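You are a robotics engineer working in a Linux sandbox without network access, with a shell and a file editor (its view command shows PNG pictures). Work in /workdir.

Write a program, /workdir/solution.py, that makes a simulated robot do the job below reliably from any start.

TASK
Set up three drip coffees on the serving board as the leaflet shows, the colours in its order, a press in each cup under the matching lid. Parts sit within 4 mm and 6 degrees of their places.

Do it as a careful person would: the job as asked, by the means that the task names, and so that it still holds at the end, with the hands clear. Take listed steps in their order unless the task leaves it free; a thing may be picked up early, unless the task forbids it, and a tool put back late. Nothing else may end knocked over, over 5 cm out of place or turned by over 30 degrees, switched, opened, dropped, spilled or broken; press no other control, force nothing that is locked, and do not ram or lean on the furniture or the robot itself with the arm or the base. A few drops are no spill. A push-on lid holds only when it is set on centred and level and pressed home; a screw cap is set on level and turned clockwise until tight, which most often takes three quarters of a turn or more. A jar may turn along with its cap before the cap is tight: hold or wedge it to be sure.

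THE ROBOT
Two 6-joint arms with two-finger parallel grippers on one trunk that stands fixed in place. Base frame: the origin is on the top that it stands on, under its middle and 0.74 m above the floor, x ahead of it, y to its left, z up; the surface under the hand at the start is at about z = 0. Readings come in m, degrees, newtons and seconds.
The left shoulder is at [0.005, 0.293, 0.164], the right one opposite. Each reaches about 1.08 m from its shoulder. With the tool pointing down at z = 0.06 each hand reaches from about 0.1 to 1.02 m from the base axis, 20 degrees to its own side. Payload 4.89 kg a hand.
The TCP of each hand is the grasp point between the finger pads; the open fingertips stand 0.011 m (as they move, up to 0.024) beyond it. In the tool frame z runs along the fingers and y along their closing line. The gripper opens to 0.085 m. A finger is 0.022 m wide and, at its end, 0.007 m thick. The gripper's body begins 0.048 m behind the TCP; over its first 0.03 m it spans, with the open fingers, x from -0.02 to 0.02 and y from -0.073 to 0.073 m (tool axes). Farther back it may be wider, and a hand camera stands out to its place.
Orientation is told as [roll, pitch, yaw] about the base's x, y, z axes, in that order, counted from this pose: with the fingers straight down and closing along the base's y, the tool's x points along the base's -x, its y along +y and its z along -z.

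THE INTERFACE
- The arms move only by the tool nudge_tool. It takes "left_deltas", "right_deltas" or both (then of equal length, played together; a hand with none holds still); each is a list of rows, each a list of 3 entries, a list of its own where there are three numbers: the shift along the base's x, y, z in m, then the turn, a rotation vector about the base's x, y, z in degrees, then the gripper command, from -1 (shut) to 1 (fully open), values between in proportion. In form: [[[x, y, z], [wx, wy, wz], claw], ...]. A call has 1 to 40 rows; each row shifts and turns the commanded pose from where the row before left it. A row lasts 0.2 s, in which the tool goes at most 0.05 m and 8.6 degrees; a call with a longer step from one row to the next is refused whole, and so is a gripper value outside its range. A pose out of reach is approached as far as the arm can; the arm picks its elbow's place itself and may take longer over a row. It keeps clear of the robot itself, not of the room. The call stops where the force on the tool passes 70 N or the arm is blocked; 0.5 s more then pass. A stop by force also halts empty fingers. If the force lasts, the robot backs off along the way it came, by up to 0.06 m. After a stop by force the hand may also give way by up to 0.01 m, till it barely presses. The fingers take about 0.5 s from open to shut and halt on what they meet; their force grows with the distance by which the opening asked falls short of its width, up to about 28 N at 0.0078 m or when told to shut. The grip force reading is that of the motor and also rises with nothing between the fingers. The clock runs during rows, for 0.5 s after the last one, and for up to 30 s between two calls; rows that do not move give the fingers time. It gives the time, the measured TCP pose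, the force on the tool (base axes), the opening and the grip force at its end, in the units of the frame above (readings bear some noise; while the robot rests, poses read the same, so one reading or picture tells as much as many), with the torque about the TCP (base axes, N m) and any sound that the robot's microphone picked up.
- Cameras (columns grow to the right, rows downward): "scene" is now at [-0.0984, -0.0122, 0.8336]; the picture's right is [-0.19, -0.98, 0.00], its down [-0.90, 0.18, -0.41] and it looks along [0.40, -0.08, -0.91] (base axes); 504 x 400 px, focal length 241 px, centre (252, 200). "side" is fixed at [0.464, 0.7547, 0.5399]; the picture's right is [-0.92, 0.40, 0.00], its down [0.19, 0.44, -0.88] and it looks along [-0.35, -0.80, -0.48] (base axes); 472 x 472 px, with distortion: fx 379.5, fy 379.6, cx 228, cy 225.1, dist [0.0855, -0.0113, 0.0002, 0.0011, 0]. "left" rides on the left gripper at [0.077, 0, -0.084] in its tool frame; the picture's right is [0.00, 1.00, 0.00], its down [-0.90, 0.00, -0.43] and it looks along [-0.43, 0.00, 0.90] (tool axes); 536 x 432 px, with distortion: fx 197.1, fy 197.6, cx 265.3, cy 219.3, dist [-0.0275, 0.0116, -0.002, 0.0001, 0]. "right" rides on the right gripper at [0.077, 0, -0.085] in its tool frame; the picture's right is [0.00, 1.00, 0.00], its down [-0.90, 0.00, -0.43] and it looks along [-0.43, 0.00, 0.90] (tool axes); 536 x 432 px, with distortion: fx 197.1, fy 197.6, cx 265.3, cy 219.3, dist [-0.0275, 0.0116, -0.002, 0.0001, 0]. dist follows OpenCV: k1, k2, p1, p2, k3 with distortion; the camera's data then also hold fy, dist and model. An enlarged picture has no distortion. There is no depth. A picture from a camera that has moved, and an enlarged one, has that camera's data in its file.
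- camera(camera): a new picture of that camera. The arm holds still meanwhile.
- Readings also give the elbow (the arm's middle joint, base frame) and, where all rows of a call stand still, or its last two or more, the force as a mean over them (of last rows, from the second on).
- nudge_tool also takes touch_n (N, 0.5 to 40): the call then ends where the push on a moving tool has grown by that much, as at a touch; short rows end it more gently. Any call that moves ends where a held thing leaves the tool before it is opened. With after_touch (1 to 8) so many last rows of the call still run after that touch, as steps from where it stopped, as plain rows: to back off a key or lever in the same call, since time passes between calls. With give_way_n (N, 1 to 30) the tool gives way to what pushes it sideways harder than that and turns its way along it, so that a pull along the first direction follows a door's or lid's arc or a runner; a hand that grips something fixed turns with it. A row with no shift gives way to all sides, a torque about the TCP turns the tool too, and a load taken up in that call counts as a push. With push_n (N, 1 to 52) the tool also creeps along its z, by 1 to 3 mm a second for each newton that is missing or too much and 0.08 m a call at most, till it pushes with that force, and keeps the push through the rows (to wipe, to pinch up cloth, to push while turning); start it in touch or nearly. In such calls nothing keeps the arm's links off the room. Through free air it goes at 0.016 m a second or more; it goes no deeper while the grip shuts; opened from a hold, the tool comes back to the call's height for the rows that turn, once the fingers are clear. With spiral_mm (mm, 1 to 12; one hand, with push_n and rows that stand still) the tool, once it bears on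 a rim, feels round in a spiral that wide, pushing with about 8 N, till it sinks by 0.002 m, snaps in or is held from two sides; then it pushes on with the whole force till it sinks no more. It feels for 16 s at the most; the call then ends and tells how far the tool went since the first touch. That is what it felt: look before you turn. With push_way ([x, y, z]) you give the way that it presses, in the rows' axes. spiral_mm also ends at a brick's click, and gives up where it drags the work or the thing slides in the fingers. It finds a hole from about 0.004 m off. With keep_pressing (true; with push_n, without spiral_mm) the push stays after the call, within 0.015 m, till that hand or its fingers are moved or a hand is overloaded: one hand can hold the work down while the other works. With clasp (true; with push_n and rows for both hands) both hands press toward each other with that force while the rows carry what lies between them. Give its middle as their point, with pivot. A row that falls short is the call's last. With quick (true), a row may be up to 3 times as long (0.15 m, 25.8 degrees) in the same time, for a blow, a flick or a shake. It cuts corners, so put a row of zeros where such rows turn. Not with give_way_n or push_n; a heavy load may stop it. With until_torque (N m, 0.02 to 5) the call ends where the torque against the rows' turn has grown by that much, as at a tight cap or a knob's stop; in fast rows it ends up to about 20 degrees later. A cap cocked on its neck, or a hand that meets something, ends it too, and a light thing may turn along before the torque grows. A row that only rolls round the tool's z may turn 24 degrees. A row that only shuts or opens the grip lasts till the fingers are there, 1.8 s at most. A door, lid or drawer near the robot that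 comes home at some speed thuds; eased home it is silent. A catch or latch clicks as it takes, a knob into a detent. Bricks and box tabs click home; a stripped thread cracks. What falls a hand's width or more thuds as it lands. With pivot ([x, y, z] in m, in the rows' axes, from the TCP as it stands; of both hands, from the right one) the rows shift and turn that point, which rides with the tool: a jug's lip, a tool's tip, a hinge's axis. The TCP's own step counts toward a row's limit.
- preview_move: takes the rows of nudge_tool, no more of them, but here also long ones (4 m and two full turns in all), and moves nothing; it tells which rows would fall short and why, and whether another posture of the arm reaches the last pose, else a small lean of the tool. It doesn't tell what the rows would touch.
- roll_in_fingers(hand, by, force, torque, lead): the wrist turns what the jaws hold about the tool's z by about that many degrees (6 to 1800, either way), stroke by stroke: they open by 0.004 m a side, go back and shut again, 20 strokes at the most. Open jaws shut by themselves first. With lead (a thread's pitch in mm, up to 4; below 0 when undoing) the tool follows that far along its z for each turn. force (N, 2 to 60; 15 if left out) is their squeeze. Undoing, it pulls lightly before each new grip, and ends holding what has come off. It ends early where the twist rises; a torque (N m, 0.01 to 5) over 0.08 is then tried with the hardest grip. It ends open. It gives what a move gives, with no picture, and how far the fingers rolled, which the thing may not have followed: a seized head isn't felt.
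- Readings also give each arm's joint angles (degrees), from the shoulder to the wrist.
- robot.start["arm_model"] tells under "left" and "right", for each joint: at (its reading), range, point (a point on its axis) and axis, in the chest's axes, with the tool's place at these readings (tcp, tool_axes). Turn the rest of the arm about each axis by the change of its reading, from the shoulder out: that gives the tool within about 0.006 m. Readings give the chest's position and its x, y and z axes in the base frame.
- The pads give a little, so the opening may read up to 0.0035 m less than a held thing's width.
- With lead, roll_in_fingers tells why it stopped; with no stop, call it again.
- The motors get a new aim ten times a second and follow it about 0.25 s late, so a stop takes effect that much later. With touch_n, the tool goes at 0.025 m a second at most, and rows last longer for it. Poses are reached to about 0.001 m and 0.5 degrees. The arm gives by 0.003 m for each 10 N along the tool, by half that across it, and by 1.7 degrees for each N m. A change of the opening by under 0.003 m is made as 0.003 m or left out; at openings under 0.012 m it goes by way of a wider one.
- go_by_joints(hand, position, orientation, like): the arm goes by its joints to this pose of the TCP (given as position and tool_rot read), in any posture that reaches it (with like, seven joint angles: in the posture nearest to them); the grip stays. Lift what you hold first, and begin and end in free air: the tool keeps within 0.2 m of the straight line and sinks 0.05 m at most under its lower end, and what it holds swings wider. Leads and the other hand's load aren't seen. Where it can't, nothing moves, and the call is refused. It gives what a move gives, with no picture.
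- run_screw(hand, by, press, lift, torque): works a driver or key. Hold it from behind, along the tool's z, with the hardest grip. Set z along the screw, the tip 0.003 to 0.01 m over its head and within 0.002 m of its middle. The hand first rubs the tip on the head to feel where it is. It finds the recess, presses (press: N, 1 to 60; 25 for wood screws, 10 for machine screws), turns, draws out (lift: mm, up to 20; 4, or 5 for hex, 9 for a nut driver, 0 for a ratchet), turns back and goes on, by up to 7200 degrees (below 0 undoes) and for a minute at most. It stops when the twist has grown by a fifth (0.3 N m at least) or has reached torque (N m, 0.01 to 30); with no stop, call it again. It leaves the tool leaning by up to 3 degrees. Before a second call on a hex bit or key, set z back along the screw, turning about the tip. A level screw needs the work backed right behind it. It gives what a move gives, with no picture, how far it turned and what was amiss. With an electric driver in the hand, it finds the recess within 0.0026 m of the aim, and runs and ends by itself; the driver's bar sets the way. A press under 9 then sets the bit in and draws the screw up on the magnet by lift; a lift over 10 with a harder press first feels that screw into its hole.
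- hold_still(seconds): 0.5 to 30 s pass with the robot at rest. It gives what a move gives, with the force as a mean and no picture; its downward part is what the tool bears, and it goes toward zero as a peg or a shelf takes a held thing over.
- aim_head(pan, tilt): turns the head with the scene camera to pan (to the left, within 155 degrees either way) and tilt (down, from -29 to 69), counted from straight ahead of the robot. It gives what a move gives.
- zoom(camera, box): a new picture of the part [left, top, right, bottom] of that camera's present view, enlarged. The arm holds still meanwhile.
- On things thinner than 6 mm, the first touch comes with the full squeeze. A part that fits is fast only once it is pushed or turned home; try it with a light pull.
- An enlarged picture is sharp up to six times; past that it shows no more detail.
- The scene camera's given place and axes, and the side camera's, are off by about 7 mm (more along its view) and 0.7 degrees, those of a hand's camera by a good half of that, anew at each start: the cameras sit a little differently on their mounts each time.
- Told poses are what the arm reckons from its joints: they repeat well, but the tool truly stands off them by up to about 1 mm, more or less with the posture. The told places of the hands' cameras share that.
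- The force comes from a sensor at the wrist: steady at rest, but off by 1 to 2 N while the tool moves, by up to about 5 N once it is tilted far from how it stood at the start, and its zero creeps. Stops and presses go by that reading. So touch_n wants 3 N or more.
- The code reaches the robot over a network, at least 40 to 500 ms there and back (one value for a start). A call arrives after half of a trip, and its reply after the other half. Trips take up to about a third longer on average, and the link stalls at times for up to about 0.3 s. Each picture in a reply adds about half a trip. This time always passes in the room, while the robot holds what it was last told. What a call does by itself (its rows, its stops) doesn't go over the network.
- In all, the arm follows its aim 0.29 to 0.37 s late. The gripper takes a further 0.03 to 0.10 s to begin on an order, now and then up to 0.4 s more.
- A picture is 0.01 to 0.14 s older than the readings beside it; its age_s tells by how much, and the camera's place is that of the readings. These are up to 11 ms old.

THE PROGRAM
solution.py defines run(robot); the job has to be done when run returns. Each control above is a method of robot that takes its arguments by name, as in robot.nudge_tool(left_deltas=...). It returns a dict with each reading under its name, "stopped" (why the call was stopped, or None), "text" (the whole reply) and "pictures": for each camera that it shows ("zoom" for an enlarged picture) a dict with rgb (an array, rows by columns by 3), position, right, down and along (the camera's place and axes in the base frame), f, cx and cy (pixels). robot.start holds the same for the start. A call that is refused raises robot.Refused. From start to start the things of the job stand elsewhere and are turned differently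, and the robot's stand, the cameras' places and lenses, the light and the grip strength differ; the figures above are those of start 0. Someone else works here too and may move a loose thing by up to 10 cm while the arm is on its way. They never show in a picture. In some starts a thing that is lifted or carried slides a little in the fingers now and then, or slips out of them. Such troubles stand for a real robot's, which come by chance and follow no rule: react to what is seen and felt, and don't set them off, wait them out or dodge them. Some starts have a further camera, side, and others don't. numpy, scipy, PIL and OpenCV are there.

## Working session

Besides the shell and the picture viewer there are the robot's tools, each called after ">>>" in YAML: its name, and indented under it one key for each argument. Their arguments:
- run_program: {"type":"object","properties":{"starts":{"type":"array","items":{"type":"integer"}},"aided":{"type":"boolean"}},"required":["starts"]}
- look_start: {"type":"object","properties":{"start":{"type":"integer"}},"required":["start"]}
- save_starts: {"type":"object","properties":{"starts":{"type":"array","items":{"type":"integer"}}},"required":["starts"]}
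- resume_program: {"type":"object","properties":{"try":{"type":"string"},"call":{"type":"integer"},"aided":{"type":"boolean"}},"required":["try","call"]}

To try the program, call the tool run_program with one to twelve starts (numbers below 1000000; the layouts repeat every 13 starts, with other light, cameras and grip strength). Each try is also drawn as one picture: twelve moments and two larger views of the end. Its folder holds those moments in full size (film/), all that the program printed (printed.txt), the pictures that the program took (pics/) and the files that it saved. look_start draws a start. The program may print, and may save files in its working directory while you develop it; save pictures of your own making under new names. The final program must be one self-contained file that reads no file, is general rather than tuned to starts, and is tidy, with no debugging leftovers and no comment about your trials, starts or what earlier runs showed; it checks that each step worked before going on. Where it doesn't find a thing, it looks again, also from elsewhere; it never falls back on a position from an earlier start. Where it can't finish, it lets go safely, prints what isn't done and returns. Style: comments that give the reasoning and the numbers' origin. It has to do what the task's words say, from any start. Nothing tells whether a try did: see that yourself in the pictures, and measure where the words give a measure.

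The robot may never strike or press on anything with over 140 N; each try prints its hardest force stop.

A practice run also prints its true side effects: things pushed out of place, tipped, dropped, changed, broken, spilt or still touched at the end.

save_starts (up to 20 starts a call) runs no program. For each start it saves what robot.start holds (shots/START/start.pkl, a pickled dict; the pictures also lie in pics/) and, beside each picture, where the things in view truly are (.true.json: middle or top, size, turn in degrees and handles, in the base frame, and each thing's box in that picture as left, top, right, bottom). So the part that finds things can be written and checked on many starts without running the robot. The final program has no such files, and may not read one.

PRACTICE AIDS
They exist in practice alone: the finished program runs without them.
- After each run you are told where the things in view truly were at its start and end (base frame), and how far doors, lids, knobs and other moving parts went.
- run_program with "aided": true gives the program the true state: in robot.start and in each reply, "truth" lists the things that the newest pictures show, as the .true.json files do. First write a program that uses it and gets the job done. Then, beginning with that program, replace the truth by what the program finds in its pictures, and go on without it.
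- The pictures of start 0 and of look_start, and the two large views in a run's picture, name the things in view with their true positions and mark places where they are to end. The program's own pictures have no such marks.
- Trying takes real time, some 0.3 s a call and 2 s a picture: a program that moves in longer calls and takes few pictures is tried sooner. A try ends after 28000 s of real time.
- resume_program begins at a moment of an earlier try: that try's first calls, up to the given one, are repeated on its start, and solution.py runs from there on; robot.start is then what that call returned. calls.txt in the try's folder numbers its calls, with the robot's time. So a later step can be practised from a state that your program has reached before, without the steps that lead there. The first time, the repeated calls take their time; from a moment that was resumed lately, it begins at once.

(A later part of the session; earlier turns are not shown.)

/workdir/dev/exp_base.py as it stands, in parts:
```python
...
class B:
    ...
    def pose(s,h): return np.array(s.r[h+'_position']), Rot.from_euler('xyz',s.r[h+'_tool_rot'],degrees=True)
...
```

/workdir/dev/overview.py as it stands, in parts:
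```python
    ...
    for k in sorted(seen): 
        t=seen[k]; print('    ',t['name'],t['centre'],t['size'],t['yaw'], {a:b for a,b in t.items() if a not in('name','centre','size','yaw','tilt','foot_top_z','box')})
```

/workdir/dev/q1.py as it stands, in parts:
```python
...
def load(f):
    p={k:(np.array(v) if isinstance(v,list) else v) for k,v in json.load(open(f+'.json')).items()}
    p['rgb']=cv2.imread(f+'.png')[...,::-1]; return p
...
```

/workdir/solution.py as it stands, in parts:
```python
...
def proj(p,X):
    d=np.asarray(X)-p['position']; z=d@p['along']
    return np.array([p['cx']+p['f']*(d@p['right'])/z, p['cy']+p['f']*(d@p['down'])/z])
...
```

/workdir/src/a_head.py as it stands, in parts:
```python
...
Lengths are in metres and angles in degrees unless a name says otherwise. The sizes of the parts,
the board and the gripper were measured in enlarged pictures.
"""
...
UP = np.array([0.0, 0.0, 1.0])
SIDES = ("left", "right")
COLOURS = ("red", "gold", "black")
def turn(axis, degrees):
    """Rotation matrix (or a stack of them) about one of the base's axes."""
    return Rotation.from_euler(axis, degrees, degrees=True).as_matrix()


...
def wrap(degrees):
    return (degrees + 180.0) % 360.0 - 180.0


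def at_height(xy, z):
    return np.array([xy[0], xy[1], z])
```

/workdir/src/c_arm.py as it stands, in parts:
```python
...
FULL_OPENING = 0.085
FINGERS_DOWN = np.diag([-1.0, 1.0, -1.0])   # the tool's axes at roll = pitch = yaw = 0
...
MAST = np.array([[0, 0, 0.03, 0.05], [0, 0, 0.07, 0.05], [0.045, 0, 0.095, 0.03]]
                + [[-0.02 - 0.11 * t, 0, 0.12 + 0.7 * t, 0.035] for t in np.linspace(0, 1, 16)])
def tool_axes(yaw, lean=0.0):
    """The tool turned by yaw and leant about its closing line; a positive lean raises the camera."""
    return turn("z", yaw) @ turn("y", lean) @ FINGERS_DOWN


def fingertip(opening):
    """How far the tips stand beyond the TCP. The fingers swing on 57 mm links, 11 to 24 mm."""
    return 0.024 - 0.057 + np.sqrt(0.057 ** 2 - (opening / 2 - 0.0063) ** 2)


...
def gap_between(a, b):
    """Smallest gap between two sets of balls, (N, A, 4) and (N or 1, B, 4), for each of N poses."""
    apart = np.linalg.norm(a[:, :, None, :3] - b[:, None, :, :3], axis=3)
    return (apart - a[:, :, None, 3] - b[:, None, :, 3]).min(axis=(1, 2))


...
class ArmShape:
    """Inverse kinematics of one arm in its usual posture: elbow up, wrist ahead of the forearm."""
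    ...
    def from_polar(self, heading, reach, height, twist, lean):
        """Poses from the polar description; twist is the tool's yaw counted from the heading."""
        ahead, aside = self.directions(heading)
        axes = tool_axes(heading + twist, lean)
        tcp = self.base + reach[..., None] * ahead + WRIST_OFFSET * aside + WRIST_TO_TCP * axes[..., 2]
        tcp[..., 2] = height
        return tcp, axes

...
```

```bash
cd /workdir; cat > src/b_world.py <<'E'

# ---------------------------------------------------------------------------------------------
# The parts, the board and the leaflet
# ---------------------------------------------------------------------------------------------

@dataclass(frozen=True)
class Kind:
    """A kind of part. All are round; heights count from the part's foot."""
    height: float
    blocks: tuple       # upright cylinders (radius, top) that enclose it
    width: float        # the opening that is read when it is held
    tip_z: float        # where the fingertips are when it is held
    open_to_take: float
    open_to_leave: float
    seat_z: float       # height of its foot above the table in the finished set
    entry: float        # how far above that it first meets its seat's rim


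KINDS = {
    "glass": Kind(0.078, ((0.0295, 0.078),), 0.0576, 0.049, 0.082, 0.072, 0.008, 0.012),
    "cup": Kind(0.064, ((0.040, 0.011), (0.030, 0.064)), 0.0576, 0.036, 0.082, 0.072, 0.080, 0.006),
    # The fingers open only a little inside the cup, whose bore is 55 mm.
    "press": Kind(0.046, ((0.0255, 0.004), (0.006, 0.046)), 0.0119, 0.030, 0.040, 0.021, 0.104, 0.040),
    "lid": Kind(0.037, ((0.0315, 0.012), (0.02, 0.02), (0.008, 0.037)), 0.0137, 0.0235, 0.042, 0.030, 0.137, 0.007),
    "pot": Kind(0.061, ((0.026, 0.052), (0.007, 0.061)), 0.051, 0.025, 0.076, 0.064, 0.008, 0.012),
}

BOARD_HALF = (0.18, 0.05)
SLAB_Z, RING_Z = 0.008, 0.020
# Each ring's place along the board, inner and outer radius. The board's axis points to the small one.
RINGS = ((-0.130, 0.0285, 0.034), (-0.036, 0.0285, 0.034), (0.058, 0.0285, 0.034), (0.143, 0.025, 0.0305))
LEAFLET_HALF_WIDTH, LEAFLET_DEPTH, LEAFLET_TOP = 0.21, 0.19, 0.265


@dataclass(eq=False)
class Part:
    kind: str
    colour: str         # "" for the kinds that come in one colour
    xy: np.ndarray
    z: float = 0.0
    ring: int = None    # which ring it has been set over; None while it is loose

    @property
    def spec(self):
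        return KINDS[self.kind]

    @property
    def name(self):
        return f"{self.colour} {self.kind}".strip()


@dataclass
class World:
    parts: list = field(default_factory=list)
    board: np.ndarray = None      # x, y of its middle, and its yaw
    leaflet: np.ndarray = None    # x, y of the middle of its lower edge, and the yaw it leans back to

    def ring_xy(self, ring):
        return self.board[:2] + RINGS[ring][0] * turn("z", self.board[2])[:2, 0]

    def loose(self):
        return [p for p in self.parts if p.ring is None]

    def stack(self, ring):
        return [p for p in self.parts if p.ring == ring]

    def gap(self, balls, without=()):
        """Smallest gap between balls (N, K, 4) and the things on the table, for each of N poses."""
        x, y, z, r = np.moveaxis(balls, 2, 0)
        blocks = [(*p.xy, radius, p.z + top) for p in self.parts if p not in without
                  for radius, top in p.spec.blocks]
        gaps = [z - r]
        for bx, by, radius, top in blocks:
            gaps.append(np.hypot(np.maximum(np.hypot(x - bx, y - by) - radius, 0), np.maximum(z - top, 0)) - r)
        if self.board is not None:
            along, across = self.local(self.board, x, y)
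            gaps.append(np.max([np.abs(along) - BOARD_HALF[0], np.abs(across) - BOARD_HALF[1], z - RING_Z], 0) - r)
        if self.leaflet is not None:
            behind, across = self.local(self.leaflet, x, y)
            before_face = (z * LEAFLET_DEPTH - behind * LEAFLET_TOP) / np.hypot(LEAFLET_DEPTH, LEAFLET_TOP)
            # Its place is known only from the head camera, hence the extra 10 mm.
            gaps.append(np.max([before_face, np.abs(across) - LEAFLET_HALF_WIDTH, z - LEAFLET_TOP], 0) - r - 0.01)
        return np.min(gaps, axis=(0, 2))

    @staticmethod
    def local(pose, x, y):
        c, s = np.cos(np.radians(pose[2])), np.sin(np.radians(pose[2]))
        return (x - pose[0]) * c + (y - pose[1]) * s, (y - pose[1]) * c - (x - pose[0]) * s

E
cat > src/d_plan.py <<'E'

# ---------------------------------------------------------------------------------------------
# Planning: which hand, how turned, and along which way
# ---------------------------------------------------------------------------------------------

# Gaps that the ball model has to show. The first three are where preview_move starts to object.
KEEP_FROM_OWN_ARM, KEEP_FROM_OTHER_ARM, KEEP_FROM_MAST, KEEP_FROM_THINGS = 0.027, 0.028, 0.004, 0.004
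AMPLE_ROOM = 0.014                  # more room than this is not worth a worse posture
CARRY_CLEARANCE = 0.02
TALLEST_LOOSE = KINDS["glass"].height
CAMERA_IN_TOOL = np.array([0.077, 0.0, -0.084])
YAWS = np.arange(-180.0, 180.0, 10.0)
LEANS = (0.0, 12.0, 24.0, 36.0, 46.0)
MOST_LEAN_IN_CUP = 12.0             # with more, the fingers would meet the cup's rim
# Where an idle arm waits: its heading, counted outward. It stays above the leaflet's height.
PARK_HEADINGS = (120.0, 150.0, 80.0, 20.0)
PARK_REACH, PARK_HEIGHT = 0.36, 0.36


def grasp_offset(kind, axes):
    """From a part's foot to the TCP that holds it.

    The point 12 mm behind the fingertips lies on the part's axis. A leaning pad's corner hangs
    lower than its middle, so the hold is that much higher.
    """
    spec, along = KINDS[kind], axes[..., 2]
    lean_sine = np.hypot(along[..., 0], along[..., 1])[..., None]
    return (spec.tip_z + 0.012 + 0.006 * lean_sine) * UP - (fingertip(spec.width) - 0.012) * along


def carry_height(kind, foot_z):
    """How high a part's foot travels at the least: over any loose thing, and over its seat's rim."""
    return max(TALLEST_LOOSE + CARRY_CLEARANCE, foot_z + KINDS[kind].entry + CARRY_CLEARANCE + 0.005)


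def look_past_load(target, tcp_z, axes):
    """The TCP from which the camera sees a target beside the held part, not behind it.

    A ray parallel to the tool's z passes the widest part, the cup's flange, with 37 mm to spare.
    """
    camera, along = axes @ CAMERA_IN_TOOL, axes[..., 2]
    distance = (target[2] - tcp_z - camera[..., 2]) / along[..., 2]
    return target - distance[..., None] * along - camera


@dataclass
class Plan:
    part: Part
    side: str
    park: float
    lean: float
    take_yaw: float
    leave_yaw: float
    cost: float


class Planner:
    def __init__(self, world, shapes):
        self.world, self.shapes = world, shapes

    def parked(self, side, heading):
        shape = self.shapes[side]
        return shape.from_polar(*np.array([[shape.sign * heading], [PARK_REACH], [PARK_HEIGHT], [0.0], [0.0]]))

    def room(self, side, tcp, axes, opening, other, without=(), keep=KEEP_FROM_THINGS):
        """By how much each pose exceeds the gaps it has to keep; below zero it can't be used."""
        body = self.shapes[side].body(tcp, axes, opening)
        room = np.full(len(tcp), -1.0)
        ok = body.reached
        if ok.any():
            balls = body.balls()[ok]
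            room[ok] = np.min([gap_between(body.hand[ok], body.root[ok]) - KEEP_FROM_OWN_ARM,
                               gap_between(balls, MAST[None]) - KEEP_FROM_MAST,
                               gap_between(balls, other) - KEEP_FROM_OTHER_ARM,
                               self.world.gap(body.hand[ok], without) - keep,
                               self.world.gap(balls[:, 5:-body.hand.shape[1]]) - KEEP_FROM_THINGS], axis=0)
        return room

    def room_to_take(self, side, part, axes, other):
        grasp = at_height(part.xy, part.z) + grasp_offset(part.kind, axes)
        return np.min([self.room(side, grasp + rise * UP, axes, part.spec.open_to_take, other, (part,))
                       for rise in (0.0, 0.035, 0.08, 0.14)], axis=0)

    def room_to_leave(self, side, part, foot, axes, other):
        seat = [p for p in self.world.parts if np.linalg.norm(p.xy - foot[:2]) < 0.02]
        down = foot + grasp_offset(part.kind, axes)
        rise = carry_height(part.kind, foot[2]) - foot[2]
        poses = [down, down + 0.4 * rise * UP, down + rise * UP,
                 look_past_load(foot + part.spec.entry * UP, down[:, 2] + rise, axes)]
        return np.min([self.room(side, tcp, axes, part.spec.open_to_leave, other, [part] + seat)
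                       for tcp in poses], axis=0)

    def posture_cost(self, side, xy, axes, room):
        """Little room costs most; a wrist turned far from its middle costs a little."""
        heading, _ = self.shapes[side].polar(np.broadcast_to(at_height(xy, 0), (len(axes), 3)), axes)
        cost = np.maximum(AMPLE_ROOM - room, 0) / AMPLE_ROOM * 3 + np.abs(wrap(YAWS - heading)) / 300
        return np.where(room < 0, np.inf, cost)

    def plans(self, part, foot, parks, busy):
        """Ways to bring a part's foot to a place, best first.

        parks lists the headings at which each arm can wait; busy is the arm that is at work.
        """
        found = []
        in_cup = part.kind == "press" and foot[2] > 0.05
        for lean in LEANS:
            if (in_cup and lean > MOST_LEAN_IN_CUP) or any(p.cost < lean / 12 + 0.8 for p in found):
                break
            axes = tool_axes(YAWS, lean)
            for side, idle in (SIDES, SIDES[::-1]):
                for rank, park in enumerate(parks[idle]):
                    other = self.shapes[idle].body(*self.parked(idle, park), FULL_OPENING).balls()
                    take = self.posture_cost(side, part.xy, axes, self.room_to_take(side, part, axes, other))
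                    if np.isinf(take.min()):
                        continue
                    leave = self.posture_cost(side, foot, axes, self.room_to_leave(side, part, foot, axes, other))
                    both = take[:, None] + leave[None] + np.abs(wrap(YAWS[:, None] - YAWS[None])) / 400
                    i, j = np.unravel_index(both.argmin(), both.shape)
                    cost = both[i, j] + lean / 12 + 0.3 * (rank > 0) + 0.5 * (side != busy)
                    if np.isfinite(cost):
                        found.append(Plan(part, side, park, lean, YAWS[i], YAWS[j], cost))
                        if both[i, j] < 1.0:
                            break
        return sorted(found, key=lambda p: p.cost)

    def route(self, side, start, goal, opening, other, load=None):
        """Legs (up, across, down) from one pose to another, or None if there is no free way.

        The way across swings round the arm's own base, as the arm itself does. It is as low as the
        things under it allow. load is the held part and its foot's place in the tool frame.
        """
        shape = self.shapes[side]
        ends = []
        for tcp, axes in (start, goal):
            heading, reach = shape.polar(tcp, axes)
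            yaw, lean, _ = Rotation.from_matrix(axes @ FINGERS_DOWN).as_euler("ZYX", degrees=True)
            ends.append(np.array([heading, reach, 0.0, wrap(yaw - heading), lean]))
        t = np.linspace(0, 1, 41)
        across = ends[0] + t[:, None] * (ends[1] - ends[0])
        lowest = max(min(start[0][2], goal[0][2]), TALLEST_LOOSE + 0.045)
        for height, bulge in itertools.product(np.arange(lowest, 0.46, 0.02), (0.0, 0.06, 0.14, -0.12)):
            polar = across.copy()
            polar[:, 1] += bulge * np.sin(np.pi * t)
            polar[:, 2] = np.maximum(height, start[0][2] + t * (goal[0][2] - start[0][2]))
            tcp, axes = shape.from_polar(*polar.T)
            # What the ends differ by from the polar form (a slight roll) is blended in along the way.
            for weight, end, index in ((1 - t, start, 0), (t, goal, -1)):
                rest = Rotation.from_matrix(axes[index].T @ end[1]).as_rotvec()
                axes = axes @ Rotation.from_rotvec(weight[:, None] * rest).as_matrix()
                tcp[:, :2] += weight[:, None] * (end[0] - tcp[index])[:2]
            without = [load[0]] if load else []
            room = self.room(side, tcp, axes, opening, other, without, CARRY_CLEARANCE)
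            if load:
                room = np.minimum(room, self.room_under_load(tcp, axes, *load))
            # A way may begin or end in a tight spot, if it gets no tighter than that.
            ends_room = self.room(side, tcp[[0, -1]], axes[[0, -1]], opening, other, without)
            if room.min() >= 0 or (height > 0.3 and room.min() >= min(ends_room.min(), 0) - 0.002 > -0.03):
                return [straight(start, (tcp[0], axes[0])), (tcp, axes), straight((tcp[-1], axes[-1]), goal)]
        return None

    def room_under_load(self, tcp, axes, part, foot_in_tool):
        foot = tcp + axes @ foot_in_tool
        angle = np.radians(np.arange(0, 360, 45))
        rim = part.spec.blocks[0][0] * np.column_stack([np.cos(angle), np.sin(angle), 0 * angle])
        points = np.concatenate([foot[:, None] + rim, foot[:, None]], axis=1)
        gap = self.world.gap(np.concatenate([points, np.zeros(points.shape[:2] + (1,))], axis=2), [part])
        return np.minimum(gap, foot[:, 2] - TALLEST_LOOSE) - (CARRY_CLEARANCE - 0.003)


def straight(start, goal):
    """A leg from one pose to another: the TCP goes straight and the tool turns evenly."""
    t = np.linspace(0, 1, 9)[:, None]
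    swing = Rotation.from_matrix(goal[1] @ start[1].T).as_rotvec()
    return start[0] + t * (goal[0] - start[0]), Rotation.from_rotvec(t * swing).as_matrix() @ start[1]

E
cat > dev/layouts.py <<'E'
import json,glob,numpy as np,pickle
def things(s):
    seen={}
    for f in glob.glob(f'/workdir/shots/{s}/pics/*.true.json'):
        for t in json.load(open(f))['things']: seen[(t['name'],tuple(t['centre']))]=t
    return list(seen.values())
KN={'glass':'glass','cup':'cup','press':'press','lid':'lid','pot':'pot'}
def kc(t):
    w=t['name'].split(); return (KN.get(w[-1]), w[0] if w[0] in('red','gold','black') else '')
def world_of(M,T):
    w=M.World()
    for t in T:
        k,c=kc(t)
        if k: w.parts.append(M.Part(k,c,np.array(t['centre'][:2])))
        elif t['name']=='serving board': w.board=np.array(t['centre'][:2]+[t['yaw']])
        elif t['name']=='leaflet':
            a=np.radians(t['yaw']+90); w.leaflet=np.array([t['centre'][0]-0.0965*np.cos(a),t['centre'][1]-0.0965*np.sin(a),t['yaw']+90])
    return w
def load_src(*names):
    import types,sys
    M=types.ModuleType('M'); sys.modules['M']=M
    exec(compile(''.join(open(f'/workdir/src/{n}.py').read() for n in names),'M','exec'),M.__dict__); return M
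E
cat > dev/plan_test.py <<'E'
import sys,time; sys.path.insert(0,'/workdir/dev')
from layouts import *
M=load_src('a_head','b_world','c_arm','d_plan')
for s in range(13):
    w=world_of(M,things(s)); am=pickle.load(open(f'shots/{s}/start.pkl','rb'))['arm_model']
    P=M.Planner(w,{h:M.ArmShape(h,am[h]) for h in M.SIDES}); busy='left'; out=[]; t0=time.time()
    for kind in M.KINDS:
        for i,p in enumerate([p for p in w.parts if p.kind==kind]):
            ring=3 if kind=='pot' else i
            foot=M.at_height(w.ring_xy(ring),p.spec.seat_z)
            pl=P.plans(p,foot,{h:M.PARK_HEADINGS for h in M.SIDES},busy)
            if not pl: out.append(f'{kind}{p.xy}:NONE')
            else:
                q=pl[0]; busy=q.side
                if q.cost>1.5 or q.lean: out.append(f'{kind}{p.xy}:{q.side[0]} p{q.park:.0f} l{q.lean:.0f} c{q.cost:.1f}')
            p.xy=foot[:2]; p.z=foot[2]; p.ring=ring
    print(s,f'{time.time()-t0:.0f}s',' | '.join(out))
E
python3 dev/plan_test.py
```

```text
0 5s cup[0.156 0.317]:l p120 l36 c3.7 | press[ 0.266 -0.446]:r p120 l12 c1.2 | lid[ 0.243 -0.577]:r p120 l12 c1.3 | lid[ 0.087 -0.274]:l p150 l0 c2.2 | pot[ 0.258 -0.354]:l p150 l12 c3.5
1 5s glass[0.189 0.353]:l p120 l36 c3.7 | press[ 0.163 -0.344]:NONE | pot[ 0.306 -0.07 ]:r p120 l0 c2.5
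2 5s glass[0.17  0.573]:l p120 l12 c1.3 | cup[0.26  0.448]:l p120 l12 c1.7 | press[ 0.178 -0.355]:NONE | pot[0.357 0.034]:l p120 l24 c2.7
3 5s glass[0.176 0.257]:l p120 l12 c1.1 | press[ 0.291 -0.406]:r p120 l12 c1.7 | press[ 0.179 -0.492]:NONE | pot[ 0.426 -0.26 ]:r p120 l0 c3.0
4 6s glass[0.271 0.465]:l p120 l12 c1.3 | lid[ 0.162 -0.349]:l p150 l36 c5.3 | pot[0.28  0.162]:r p150 l12 c3.8
5 4s glass[0.246 0.362]:l p120 l12 c1.2 | press[ 0.162 -0.34 ]:NONE | pot[0.401 0.028]:l p120 l12 c2.8
6 5s glass[0.161 0.287]:l p120 l24 c2.2 | press[ 0.276 -0.366]:l p150 l12 c1.4 | pot[ 0.465 -0.09 ]:r p120 l0 c2.8
7 5s press[ 0.23 -0.34]:r p120 l12 c1.2 | lid[ 0.19  -0.519]:r p120 l24 c2.3 | pot[ 0.468 -0.242]:l p120 l12 c3.2
8 6s glass[0.15  0.326]:r p120 l36 c4.4 | cup[0.289 0.39 ]:r p150 l12 c1.6 | press[ 0.203 -0.416]:NONE | lid[ 0.168 -0.518]:r p120 l36 c3.8 | pot[ 0.416 -0.15 ]:r p120 l24 c3.2
9 5s glass[0.184 0.518]:l p120 l24 c2.5 | cup[0.289 0.397]:l p120 l12 c1.6 | pot[0.081 0.129]:l p120 l24 c3.1
10 6s glass[0.202 0.275]:l p120 l12 c1.2 | glass[0.222 0.411]:l p120 l24 c2.2 | lid[ 0.197 -0.474]:r p120 l36 c3.7 | pot[ 0.424 -0.177]:r p120 l24 c3.0
11 5s glass[0.151 0.535]:l p120 l36 c3.2 | glass[0.177 0.367]:r p150 l36 c4.6 | pot[0.081 0.13 ]:l p120 l24 c2.8
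12 5s press[ 0.223 -0.371]:l p150 l12 c3.9 | pot[ 0.41  -0.244]:r p120 l24 c3.3
```

```bash
cd /workdir; df -h . | tail -1; cat > src/e_hand.py <<'E'

# ---------------------------------------------------------------------------------------------
# Moving a hand
# ---------------------------------------------------------------------------------------------

ROW_SHIFT, ROW_TURN, MOST_ROWS = 0.042, 8.0, 40     # a little under what a row and a call may hold
TOUCH_N = 4.0                                       # the force reads up to 2 N off while moving


class Setback(Exception):
    """A step did not go as planned; the job looks at the table again and makes a new plan."""


class Hand:
    """One arm's moves. Rows count from the commanded pose, so that pose is kept track of as aim."""

    def __init__(self, robot, side):
        self.robot, self.side = robot, side
        self.reply = robot.start
        self.aim = self.pose()
        self.opening = FULL_OPENING
        self.load = None      # the part that is held
        self.parked_at = None

    def pose(self):
        axes = Rotation.from_euler("xyz", self.reply[f"{self.side}_tool_rot"], degrees=True).as_matrix()
        return np.array(self.reply[f"{self.side}_position"]), axes @ FINGERS_DOWN

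    @property
    def width(self):
        return self.reply[f"{self.side}_grip_width"]

    @property
    def force(self):
        return np.array(self.reply[f"{self.side}_contact_force"])

    def row(self, shift=(0, 0, 0), swing=(0, 0, 0)):
        return [[float(v) for v in shift], [float(v) for v in swing], 2 * self.opening / FULL_OPENING - 1]

    def rows(self, legs, step):
        """Rows along the legs. Each leg starts and ends slowly, so that no corner is cut."""
        rows = []
        for tcp, axes in legs:
            swings = Rotation.from_matrix(axes[1:] @ axes[:-1].transpose(0, 2, 1)).as_rotvec()
            effort = np.maximum(np.linalg.norm(np.diff(tcp, axis=0), axis=1) / step,
                                np.degrees(np.linalg.norm(swings, axis=1)) / ROW_TURN)
            done = np.concatenate([[0], np.cumsum(effort + 1e-9)])
            if done[-1] < 1e-3:
                continue
            count = int(np.ceil(done[-1])) + (2 if done[-1] > 1 else 0)
            pace = np.minimum(1.0, (np.minimum(np.arange(count), np.arange(count)[::-1]) + 0.8) / 2.3)
            while done[-1] * pace.max() > pace.sum():
                pace = np.insert(pace, len(pace) // 2, pace.max())
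            at = np.interp(np.concatenate([[0], np.cumsum(pace)]) / pace.sum() * done[-1], done, np.arange(len(done)))
            i = np.minimum(at.astype(int), len(swings) - 1)
            part = (at - i)[:, None]
            points = tcp[i] + part * (tcp[i + 1] - tcp[i])
            turns = Rotation.from_rotvec(part * swings[i]) * Rotation.from_matrix(axes[i])
            rows += [self.row(points[k + 1] - points[k], (turns[k + 1] * turns[k].inv()).as_rotvec(degrees=True))
                     for k in range(len(pace))]
        return rows

    def send(self, rows, **options):
        """Plays the rows; tells why they were stopped, or None."""
        for first in range(0, len(rows), MOST_ROWS):
            self.reply = self.robot.nudge_tool(**{f"{self.side}_deltas": rows[first:first + MOST_ROWS]}, **options)
            if self.reply["stopped"] or "as far as the arm can" in self.reply["text"]:
                self.aim = self.pose()
                return self.reply["stopped"] or "out of reach"
        return None

    def can_follow(self, legs):
        """Whether the robot itself finds every pose of the legs within reach."""
        rows = self.rows(legs, ROW_SHIFT)
        merge = -(-len(rows) // MOST_ROWS)      # a preview takes longer rows, but no more of them
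        merged = []
        for first in range(0, len(rows), max(merge, 1)):
            swing = Rotation.identity()
            for row in rows[first:first + merge]:
                swing = Rotation.from_rotvec(row[1], degrees=True) * swing
            merged.append(self.row(np.sum([r[0] for r in rows[first:first + merge]], 0), swing.as_rotvec(degrees=True)))
        return not merged or "short" not in self.robot.preview_move(**{f"{self.side}_deltas": merged})["text"]

    def follow(self, legs, step=ROW_SHIFT):
        self.parked_at = None
        stopped = self.send(self.rows(legs, step) + [self.row()])
        if stopped:
            raise Setback(f"the {self.side} hand was stopped: {stopped}")
        self.aim = legs[-1][0][-1], legs[-1][1][-1]
        if np.linalg.norm(self.pose()[0] - self.aim[0]) > 0.006:
            self.aim = self.pose()
            raise Setback(f"the {self.side} hand did not get where it was sent")

    def go(self, tcp, axes=None, step=ROW_SHIFT):
        self.follow([straight(self.aim, (tcp, self.aim[1] if axes is None else axes))], step)

    def settle(self, within=0.0005):
        """Takes out what the joints' play has left. The play then acts the other way, hence 0.7."""
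        for _ in range(3):
            tcp, axes = self.pose()
            miss = self.aim[0] - tcp
            swing = Rotation.from_matrix(self.aim[1] @ axes.T).as_rotvec(degrees=True)
            if np.linalg.norm(miss[:2]) < within and abs(miss[2]) < 0.001 and np.linalg.norm(swing) < 0.6:
                return
            if self.send([self.row(0.7 * miss, 0.5 * swing), self.row()]):
                raise Setback(f"the {self.side} hand was stopped while settling")

    def lower(self, depth, step):
        """Goes straight down until it touches something; tells whether it did."""
        count = max(int(np.ceil(depth / step)), 1)
        goal = self.aim[0] - depth * UP, self.aim[1]
        stopped = self.send([self.row((0, 0, -depth / count))] * count, touch_n=TOUCH_N)
        if not stopped:
            self.aim = goal
        elif "force" not in stopped:
            raise Setback(f"the {self.side} hand was stopped: {stopped}")
        return bool(stopped)

    def set_opening(self, opening):
        self.opening = opening
        self.send([self.row()])

E
cat > dev/aided_job.py <<'E'
import pickle,time,sys,os
sys.path.insert(0,'.')
class Log:
    def __init__(s,robot): s.r=robot; s.start=robot.start; s.Refused=robot.Refused; s.n=0; s.calls=[]; s.tag=None; s.truth=robot.start.get('truth'); s.last=robot.start
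    def __getattr__(s,name):
        def f(**k):
            r=getattr(s.r,name)(**k); s.n+=1
            s.calls.append(dict(n=s.n,name=name,args=k,tag=s.tag,real=time.time(),reply={a:b for a,b in r.items() if a!='pictures'},pics={c:{a:b for a,b in p.items() if a!='rgb'} for c,p in r.get('pictures',{}).items()}))
            if 'truth' in r: s.truth=r['truth']
            return r
        return f
LOG=[]
def say(*a): LOG.append(' '.join(str(x) for x in a))
np.set_printoptions(precision=4,suppress=True)
def kc(t):
    w=t['name'].split(); return (w[-1] if w[-1] in KINDS else None, w[0] if w[0] in COLOURS else '')
class Job:
    def __init__(s,robot):
        s.robot=robot; s.world=World(); s.hands={h:Hand(robot,h) for h in SIDES}
        s.planner=Planner(s.world,{h:ArmShape(h,robot.start['arm_model'][h]) for h in SIDES}); s.busy='left'
    def other(s,side):
        o=SIDES[side=='left']; t,a=s.hands[o].aim
        return s.planner.shapes[o].body(t[None],a[None],FULL_OPENING).balls()
    def travel(s,h,tcp,axes,load=None):
        legs=s.planner.route(h.side,h.aim,(tcp,axes),max(h.opening,h.width),s.other(h.side),load)
        if legs is None: raise Setback(f'no route {h.side} {h.aim[0]} {tcp}')
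        if not h.can_follow(legs): say('PREVIEW refuses route',s.robot.calls[-1]['reply']['text'])
        h.follow(legs)
    def park(s,side,heading):
        h=s.hands[side]
        if h.parked_at==heading: return
        t,a=s.planner.parked(side,heading); s.travel(h,t[0],a[0]); h.parked_at=heading
    def shot(s,h,tag,centre=None,radius=0):
        s.robot.tag=tag
        if centre is None: s.robot.camera(camera=h.side)
        else:
            t,a=h.pose(); d=a.T@(centre-t)-CAMERA_IN_TOOL
            z=d@[-0.43,0,0.903]; u=265+197*d[1]/z; v=219+197*(d@[-0.903,0,-0.43])/z; r=197*radius/z
            s.robot.zoom(camera=h.side,box=[int(max(u-r,0)),int(max(v-r,0)),int(min(u+r,536)),int(min(v+r,432))])
        s.robot.tag=None; s.sync()
    def sync(s):
        T=[t for t in s.robot.truth]
        for t in T:
            if t['name']=='serving board':
                b=np.array(t['centre'][:2]+[t['yaw']])
                if s.world.board is not None and np.abs(b-s.world.board)[:2].max()>0.0015: say('BOARD MOVED',s.world.board,b)
                s.world.board=b
        ids=[t for t in T if kc(t)[0]]
        for t in ids:
            k,c=kc(t); xy=np.array(t['centre'][:2]); same=[p for p in s.world.parts if (p.kind,p.colour)==(k,c)]
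            if t['foot_top_z'][0]>0.003 and any(h.load and h.load.kind==k for h in s.hands.values()) and not any(p.ring is not None and np.linalg.norm(p.xy-xy)<0.01 for p in same): continue
            near=min(same,key=lambda p:np.linalg.norm(p.xy-xy),default=None)
            if near is not None and np.linalg.norm(near.xy-xy)<0.012: near.xy=xy
            elif len(same)<(3 if k in('glass','press') else 1): s.world.parts.append(Part(k,c,xy))
            else:
                free=[p for p in same if not any(kc(u)==(k,c) and np.linalg.norm(p.xy-u['centre'][:2])<0.012 for u in ids)]
                near=min(free,key=lambda p:np.linalg.norm(p.xy-xy)); say('MOVED',near.name,near.xy,xy,'call',s.robot.n,t); near.xy=xy
    def truth_of(s,part,at):
        T=[t for t in s.robot.truth if kc(t)==(part.kind,part.colour)]
        t=min(T,key=lambda t:np.linalg.norm(np.array(t['centre'])-at),default=None)
        return t and (np.array(t['centre']),t['tilt'])
    def survey(s):
        for t in s.robot.start['truth']:
            if t['name']=='leaflet':
                a=np.radians(t['yaw']+90); s.world.leaflet=np.array([t['centre'][0]-0.0965*np.cos(a),t['centre'][1]-0.0965*np.sin(a),t['yaw']+90])
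        s.sync()
        for h in s.hands.values(): h.go(at_height(h.aim[0],PARK_HEIGHT))
        for side in SIDES: s.park(side,120.0)
        s.robot.aim_head(pan=0,tilt=62)
        s.robot.tag='scene'; p=s.robot.camera(camera='scene')['pictures']['scene']; s.sync()
        def box(x0,x1,y0,y1,z1):
            X=np.array(list(itertools.product((x0,x1),(y0,y1),(0,z1))))-p['position']; z=X@p['along']
            u=p['cx']+p['f']*(X@p['right'])/z; v=p['cy']+p['f']*(X@p['down'])/z
            return [int(max(u.min(),0)),int(max(v.min(),0)),int(min(u.max(),504)),int(min(v.max(),400))]
        s.robot.tag='tile'
        for (x0,x1),(y0,y1) in itertools.product(((-0.06,0.3),(0.22,0.58)),((-0.68,-0.18),(-0.26,0.26),(0.18,0.68))):
            s.robot.zoom(camera='scene',box=box(x0,x1,y0,y1,0.05))
        s.robot.tag='leaflet'; L=s.world.leaflet
        s.robot.zoom(camera='scene',box=box(L[0]-0.03,L[0]+0.22,L[1]-0.24,L[1]+0.24,0.27)); s.robot.tag=None
    def calibrate(s,h):
        b=s.world.board; sg=1 if h.side=='left' else -1
        for yaw,z,lean in ((sg*60,0.16,0),(-sg*20,0.27,15),(-sg*110,0.16,0)):
            axes=tool_axes(yaw,lean); tcp=look_past_load(at_height(b,0),z,axes)+0.035*axes[:,0]*[1,1,0]
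            try: s.travel(h,tcp,axes)
            except Setback as e: say('calib',e); continue
            s.shot(h,'calib')
        s.calibrated.add(h.side)
    def transfer(s,plan,foot,ring):
        part=plan.part; h=s.hands[plan.side]; spec=part.spec
        s.park(SIDES[plan.side=='left'],plan.park); s.busy=plan.side
        if h.side not in s.calibrated: s.calibrate(h)
        axes=tool_axes(plan.take_yaw,plan.lean); off=grasp_offset(part.kind,axes); xy0=part.xy.copy()
        h.opening=spec.open_to_take
        s.travel(h,at_height(part.xy,0)+off+0.14*UP,axes); s.shot(h,('hover',part.name))
        if np.linalg.norm(part.xy-xy0)>0.008: raise Setback('moved at hover')
        rise=spec.height-spec.tip_z+0.008
        h.go(at_height(part.xy,0)+off+rise*UP); s.shot(h,('near',part.name),at_height(part.xy,spec.height/2),0.06)
        if np.linalg.norm(part.xy-xy0)>0.008: raise Setback('moved at near')
        h.settle()
        if h.lower(rise,0.005): h.go(h.aim[0]+0.06*UP); raise Setback('touched on the way down')
        h.set_opening(0.0); say('  grasp',h.width,h.force,h.pose()[0]-(at_height(part.xy,0)+off))
        if abs(h.width-spec.width)>0.004: h.set_opening(spec.open_to_take); h.go(h.aim[0]+0.1*UP); raise Setback('width')
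        h.load=part; held=axes.T@(-off)
        axes=tool_axes(plan.leave_yaw,plan.lean); off=grasp_offset(part.kind,axes)
        top=carry_height(part.kind,foot[2])+off[2]
        def report(m):
            t,a=h.pose(); c=t+a@held+spec.height/2*UP; tr=s.truth_of(part,c)
            say('  ',m,'in hand err',tr and (np.round((tr[0]-c)*1000,1),tr[1]),'w',h.width)
            return tr[0]-c if tr else np.zeros(3)
        s.travel(h,look_past_load(foot+spec.entry*UP,top,axes),axes,(part,held))
        s.shot(h,('look',part.name)); s.shot(h,('target',part.name),foot+spec.entry*UP,0.055); e=report('look')
        if ring is not None:
            under=[p for p in s.world.stack(ring) if p.kind in('glass','cup')]
            foot=at_height(under[-1].xy if under else s.world.ring_xy(ring),foot[2])
        if np.linalg.norm(e)>0.002: off=off-e
        h.follow([straight(h.aim,(at_height(foot+off,top),axes)),straight((at_height(foot+off,top),axes),(foot+off+(spec.entry+0.008)*UP,axes))])
        s.shot(h,('held',part.name),h.pose()[0]-off+spec.height/2*UP,0.06); report('held')
        h.settle()
        touched=h.lower(spec.entry+0.008+0.012,0.003)
        say('  placed',touched,'foot z',(h.pose()[0]-off)[2].round(4),'nominal',foot[2],'xy err',((h.pose()[0]-off-foot)[:2]*1000).round(1),h.force)
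        h.set_opening(spec.open_to_leave); h.load=None
        part.xy=foot[:2].copy(); part.z=foot[2]; part.ring=ring
        h.go(h.aim[0]+(spec.height-spec.tip_z+0.025)*UP,step=0.02)
        s.shot(h,('after',part.name),foot+spec.height/2*UP,0.065)
        tr=s.truth_of(part,foot+spec.height/2*UP); say('  after',tr and (np.round((tr[0]-foot-spec.height/2*UP)*1000,1),tr[1]))
    def run(s):
        s.calibrated=set(); s.survey(); parks={h:PARK_HEADINGS for h in SIDES}; bad=0
        for kind in KINDS:
            while bad<4:
                todo=[p for p in s.world.loose() if p.kind==kind]
                if not todo: break
                part=todo[0]
                ring=3 if kind=='pot' else COLOURS.index(part.colour) if part.colour else 3-len(todo)
                foot=at_height(s.world.ring_xy(ring),part.spec.seat_z)
                plans=s.planner.plans(part,foot,parks,s.busy)
                if not plans:
                    g=np.array(list(itertools.product(np.arange(0.1,0.5,0.02),np.arange(-0.5,0.5,0.02),[0.0],[0.0])))
                    g[:,2]=0.2; g=g[(s.world.gap((g*[1,1,0,0]+[0,0,1,0])[:,None]-[0,0,1,0],[part])>=0)]
                    sp=[q[:2] for q in g if min(np.linalg.norm(q[:2]-p.xy) for p in s.world.parts if p is not part)>0.1 and np.linalg.norm(np.abs(q[:2])-[0.06,0.42])>0.27 and np.abs(World.local(s.world.board,*q[:2])).dot([0,1])>0.1 and np.linalg.norm(q[:2])>0.17]
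                    sp.sort(key=lambda q:np.linalg.norm(q-part.xy)); ring=None
                    for q in sp[:10]:
                        foot=at_height(q,0); plans=s.planner.plans(part,foot,parks,s.busy)
                        if plans: break
                p=plans[0]; say(part.name,part.xy,'->',ring,foot,p.side,'park',p.park,'lean',p.lean,p.take_yaw,p.leave_yaw,round(p.cost,1),'call',s.robot.n)
                try: s.transfer(p,foot,ring)
                except Setback as e:
                    say('SETBACK',e); print('SETBACK',part.name,str(e)[:150]); bad+=1; h=s.hands[p.side]
                    if h.load:
                        s.shot(h,('lost',part.name)); s.robot.hold_still(seconds=1); s.shot(h,('lost',part.name)); say(h.width,h.reply['text'],s.truth_of(part,h.pose()[0])); return
        for side in SIDES: s.park(side,120.0)
def run(robot):
    r=Log(robot)
    try: Job(r).run()
    finally:
        pickle.dump(r.calls,open('calls.pkl','wb')); open('log.txt','w').write('\n'.join(LOG))
        print('real',round(time.time()-r.calls[0]['real']))
E
cat src/a_head.py src/b_world.py src/c_arm.py src/d_plan.py src/e_hand.py dev/aided_job.py > solution.py
```

```text
/dev/vda        252G  1.5G   80G   2% /
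```

>>> run_program:
  starts: [0]
  aided: true

```text
start 0: the program ran to its end; ended at 407 s after 286 calls; force stops 0; side effects: none; picture: runs/010_start0/film.png
truly, at the start (base frame, m): serving board middle [0.267, -0.089, 0.01], turned -91.0 degrees; coffee glass middle [0.523, 0.252, 0.039], turned -136.0 degrees; gold phin cup middle [0.403, -0.036, 0.032], turned -134.0 degrees; phin press middle [0.413, -0.428, 0.023], turned -4.0 degrees; gold phin lid middle [0.243, -0.577, 0.019], turned 49.0 degrees; coffee glass middle [0.401, 0.18, 0.039], turned 109.0 degrees; black phin cup middle [0.156, 0.317, 0.032], turned -84.0 degrees; phin press middle [0.266, -0.446, 0.023], turned 77.0 degrees; black phin lid middle [0.087, -0.274, 0.019], turned 97.0 degrees; coffee glass middle [0.117, 0.086, 0.039], turned -10.0 degrees; red phin cup middle [0.087, -0.147, 0.032], turned 50.0 degrees; phin press middle [0.398, -0.628, 0.023], turned 58.0 degrees; red phin lid middle [0.411, -0.295, 0.019], turned -46.0 degrees; sugar pot middle [0.258, -0.354, 0.031], turned 126.0 degrees; leaflet middle [0.616, -0.167, 0.133], turned -90.0 degrees; burner ear middle [0.241, -1.126, 0.05], turned 90.0 degrees
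truly, at the end (base frame, m): serving board middle [0.267, -0.089, 0.01], turned -91.0 degrees; coffee glass middle [0.269, 0.041, 0.047], turned -166.0 degrees; gold phin cup middle [0.267, -0.053, 0.111], turned -144.0 degrees; phin press middle [0.27, 0.041, 0.127], turned 66.0 degrees; gold phin lid middle [0.267, -0.053, 0.155], turned 158.0 degrees; coffee glass middle [0.267, -0.053, 0.047], turned 79.0 degrees; black phin cup middle [0.265, -0.148, 0.111], turned -44.0 degrees; phin press middle [0.268, -0.052, 0.127], turned 127.0 degrees; black phin lid middle [0.265, -0.148, 0.155], turned 97.0 degrees; coffee glass middle [0.265, -0.147, 0.047], turned 0.0 degrees; red phin cup middle [0.269, 0.041, 0.111], turned 150.0 degrees; phin press middle [0.266, -0.147, 0.127], turned 138.0 degrees; red phin lid middle [0.269, 0.04, 0.155], turned -46.0 degrees; sugar pot middle [0.264, -0.232, 0.039], turned 117.0 degrees
real 433
```

```bash
cd /workdir; cat $(find runs/010* -name log.txt) | cut -c1-220
```

```text
glass [0.523 0.252] -> 0 [0.2693 0.041  0.008 ] left park 120.0 lean 0.0 -10.0 -40.0 0.1 call 15
  grasp 0.0583 [0.2 0.  0.1] [-0.0003  0.0001  0.    ]
   look in hand err (array([ 0.2, -0.2,  0.3]), 0) w 0.0583
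   held in hand err (array([-0.2,  0.2,  0.7]), 0) w 0.0583
  placed True foot z 0.0081 nominal 0.008 xy err [-0.2  0. ] [0.3 0.2 0.9]
  after (array([-0.3,  0. ,  0. ]), 0)
glass [0.401 0.18 ] -> 1 [ 0.2676 -0.053   0.008 ] left park 120.0 lean 0.0 -20.0 -50.0 0.1 call 41
  grasp 0.058 [0.  0.4 2.9] [-0.0002 -0.0002  0.0008]
   look in hand err (array([-0.8,  0.3, -1. ]), 1) w 0.058
   held in hand err (array([-0.4,  0. , -1. ]), 1) w 0.058
  placed True foot z 0.009 nominal 0.008 xy err [-0.2 -0.1] [0.2 0.  0.6]
  after (array([-0.6,  0. ,  0. ]), 0)
glass [0.117 0.086] -> 2 [ 0.266 -0.147  0.008] left park 120.0 lean 0.0 -70.0 -60.0 0.1 call 60
  grasp 0.0583 [0.2 0.4 0.8] [-0.0002  0.0004  0.0001]
   look in hand err (array([-0. ,  0.1, -0.3]), 0) w 0.0583
   held in hand err (array([ 0.4, -0.3, -0.2]), 0) w 0.0583
  placed True foot z 0.0084 nominal 0.008 xy err [0.1 0.5] [0.  0.2 0.4]
  after (array([-1., -0.,  0.]), 0)
gold cup [ 0.403 -0.036] -> 1 [ 0.2676 -0.053   0.08  ] left park 120.0 lean 0.0 -40.0 -50.0 0.0 call 77
  grasp 0.059 [ 0.1 -0.3  0. ] [-0.0002 -0.0004  0.0002]
   look in hand err (array([-0. , -0.6, -0.6]), 0) w 0.059
   held in hand err (array([-0. , -0.6, -0.1]), 0) w 0.059
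  placed True foot z 0.0793 nominal 0.08 xy err [-0.4  0.1] [ 0.4 -0.3  0.7]
  after (array([ 0.,  0., -1.]), 0)
black cup [0.156 0.317] -> 2 [ 0.266 -0.147  0.08 ] left park 120.0 lean 36.0 -70.0 -30.0 3.8 call 95
  grasp 0.0576 [ 1.  -0.3  1.7] [ 0.     -0.0003  0.0006]
   look in hand err (array([-1.2,  0.4, -0.4]), 0) w 0.0576
   held in hand err (array([-0.8,  0.1, -0.3]), 0) w 0.0576
  placed True foot z 0.0795 nominal 0.08 xy err [ 0.1 -0.1] [ 0.9 -0.5  2.2]
  after (array([-1.,  0., -1.]), 0)
red cup [ 0.087 -0.147] -> 0 [0.2693 0.041  0.08  ] left park 120.0 lean 0.0 -70.0 30.0 0.5 call 114
  grasp 0.0598 [ 0.2 -0.4  0.5] [ 0.      0.0002 -0.0001]
   look in hand err (array([-0.4, -0.8,  0.1]), 0) w 0.0598
   held in hand err (array([ 0.1,  0. , -0.3]), 0) w 0.0598
  placed True foot z 0.079 nominal 0.08 xy err [ 0.1 -0.2] [0.1 0.1 1.2]
  after (array([ 0.,  0., -1.]), 0)
press [ 0.413 -0.428] -> 0 [0.2693 0.041  0.104 ] right park 120.0 lean 0.0 -20.0 50.0 0.7 call 131
  grasp 0.0115 [-0.3  0.8  0.6] [0.     0.0001 0.0003]
   look in hand err (array([-0.2,  0. , -0. ]), 0) w 0.0115
   held in hand err (array([ 0.4,  0.8, -0.3]), 0) w 0.0115
  placed True foot z 0.1042 nominal 0.104 xy err [ 0.3 -0.6] [-0.1  0.8  0.9]
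  after (array([0., 0., 0.]), 0)
press [ 0.266 -0.446] -> 1 [ 0.2676 -0.053   0.104 ] right park 120.0 lean 12.0 -10.0 40.0 1.2 call 163
  grasp 0.0119 [0.2 0.4 0.9] [ 0.0001  0.0003 -0.0001]
   look in hand err (array([ 0.6, -0.1, -0. ]), 0) w 0.0119
   held in hand err (array([ 0.1, -0.1,  0.1]), 0) w 0.0119
  placed True foot z 0.104 nominal 0.104 xy err [0.2 0.6] [-0.3  0.4  0.7]
  after (array([0., 1., 0.]), 0)
press [ 0.398 -0.628] -> 2 [ 0.266 -0.147  0.104] right park 120.0 lean 0.0 -50.0 30.0 0.2 call 181
  grasp 0.0115 [-0.1  0.8  0.9] [-0.0003  0.      0.0003]
   look in hand err (array([-0.3,  0.4, -0.3]), 0) w 0.0115
   held in hand err (array([ 0.3,  0.2, -0.2]), 0) w 0.0115
  placed True foot z 0.1044 nominal 0.104 xy err [0.  0.2] [0.2 0.3 1.1]
  after (array([0., 1., 0.]), 0)
gold lid [ 0.243 -0.577] -> 1 [ 0.2676 -0.053   0.137 ] right park 120.0 lean 12.0 -70.0 40.0 1.3 call 200
  grasp 0.014 [0.2 0.5 0.7] [0.0001 0.0001 0.    ]
   look in hand err (array([-0. ,  0.2,  0.3]), 0) w 0.014
   held in hand err (array([-0.4,  0.1,  0.6]), 0) w 0.014
  placed True foot z 0.1361 nominal 0.137 xy err [0.6 0.1] [-0.2  0.7  0.6]
  after (array([ 0. ,  0. , -0.5]), 0)
black lid [ 0.087 -0.274] -> 2 [ 0.266 -0.147  0.137] left park 150.0 lean 0.0 -60.0 -60.0 2.1 call 218
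  grasp 0.014 [-0.2 -0.4  0.4] [-0.0002  0.0004  0.0006]
   look in hand err (array([-0.1, -1.2, -0.6]), 0) w 0.014
   held in hand err (array([-0.3, -1.3, -0.9]), 0) w 0.014
  placed True foot z 0.1364 nominal 0.137 xy err [ 0.4 -0.3] [ 0.  -0.1  0.9]
  after (array([ 0. , -1. , -0.5]), 0)
red lid [ 0.411 -0.295] -> 0 [0.2693 0.041  0.137 ] left park 120.0 lean 0.0 -50.0 -50.0 0.0 call 240
  grasp 0.014 [-0.1 -0.1  0.2] [-0.0002  0.      0.0005]
   look in hand err (array([ 0.5, -0.3, -0.2]), 0) w 0.014
   held in hand err (array([-0.3,  0.2, -0.8]), 0) w 0.014
  placed True foot z 0.1365 nominal 0.137 xy err [ 0.2 -0.3] [ 0.3 -0.6  0.8]
  after (array([ 0. , -1. , -0.5]), 0)
pot [ 0.258 -0.354] -> 3 [ 0.2645 -0.232   0.008 ] left park 150.0 lean 12.0 -30.0 -40.0 3.6 call 262
  grasp 0.0515 [ 0.  -0.2  0.3] [-0.0002  0.0003  0.0001]
   look in hand err (array([-0.4, -0.2,  0.5]), 0) w 0.0515
   held in hand err (array([-0.4, -0.4,  0.1]), 0) w 0.0515
  placed True foot z 0.008 nominal 0.008 xy err [-0.2  0.2] [ 0.8 -0.1  0.6]
  after (array([-0.5, -0. ,  0.5]), 0)
```

```bash
cd /workdir; sed -i 's/0.072, 0.080, 0.006)/0.072, 0.079, 0.006)/; s/0.030, 0.137, 0.007)/0.030, 0.136, 0.007)/; s/0.0576, 0.049/0.058, 0.049/; s/0.0576, 0.036/0.0585, 0.036/; s/0.0119, 0.030/0.0117, 0.030/; s/0.0137, 0.0235/0.014, 0.0235/; s/0.051, 0.025/0.0515, 0.025/' src/b_world.py; cat src/a_head.py src/b_world.py src/c_arm.py src/d_plan.py src/e_hand.py dev/aided_job.py > solution.py
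```

```text
(no output)
```

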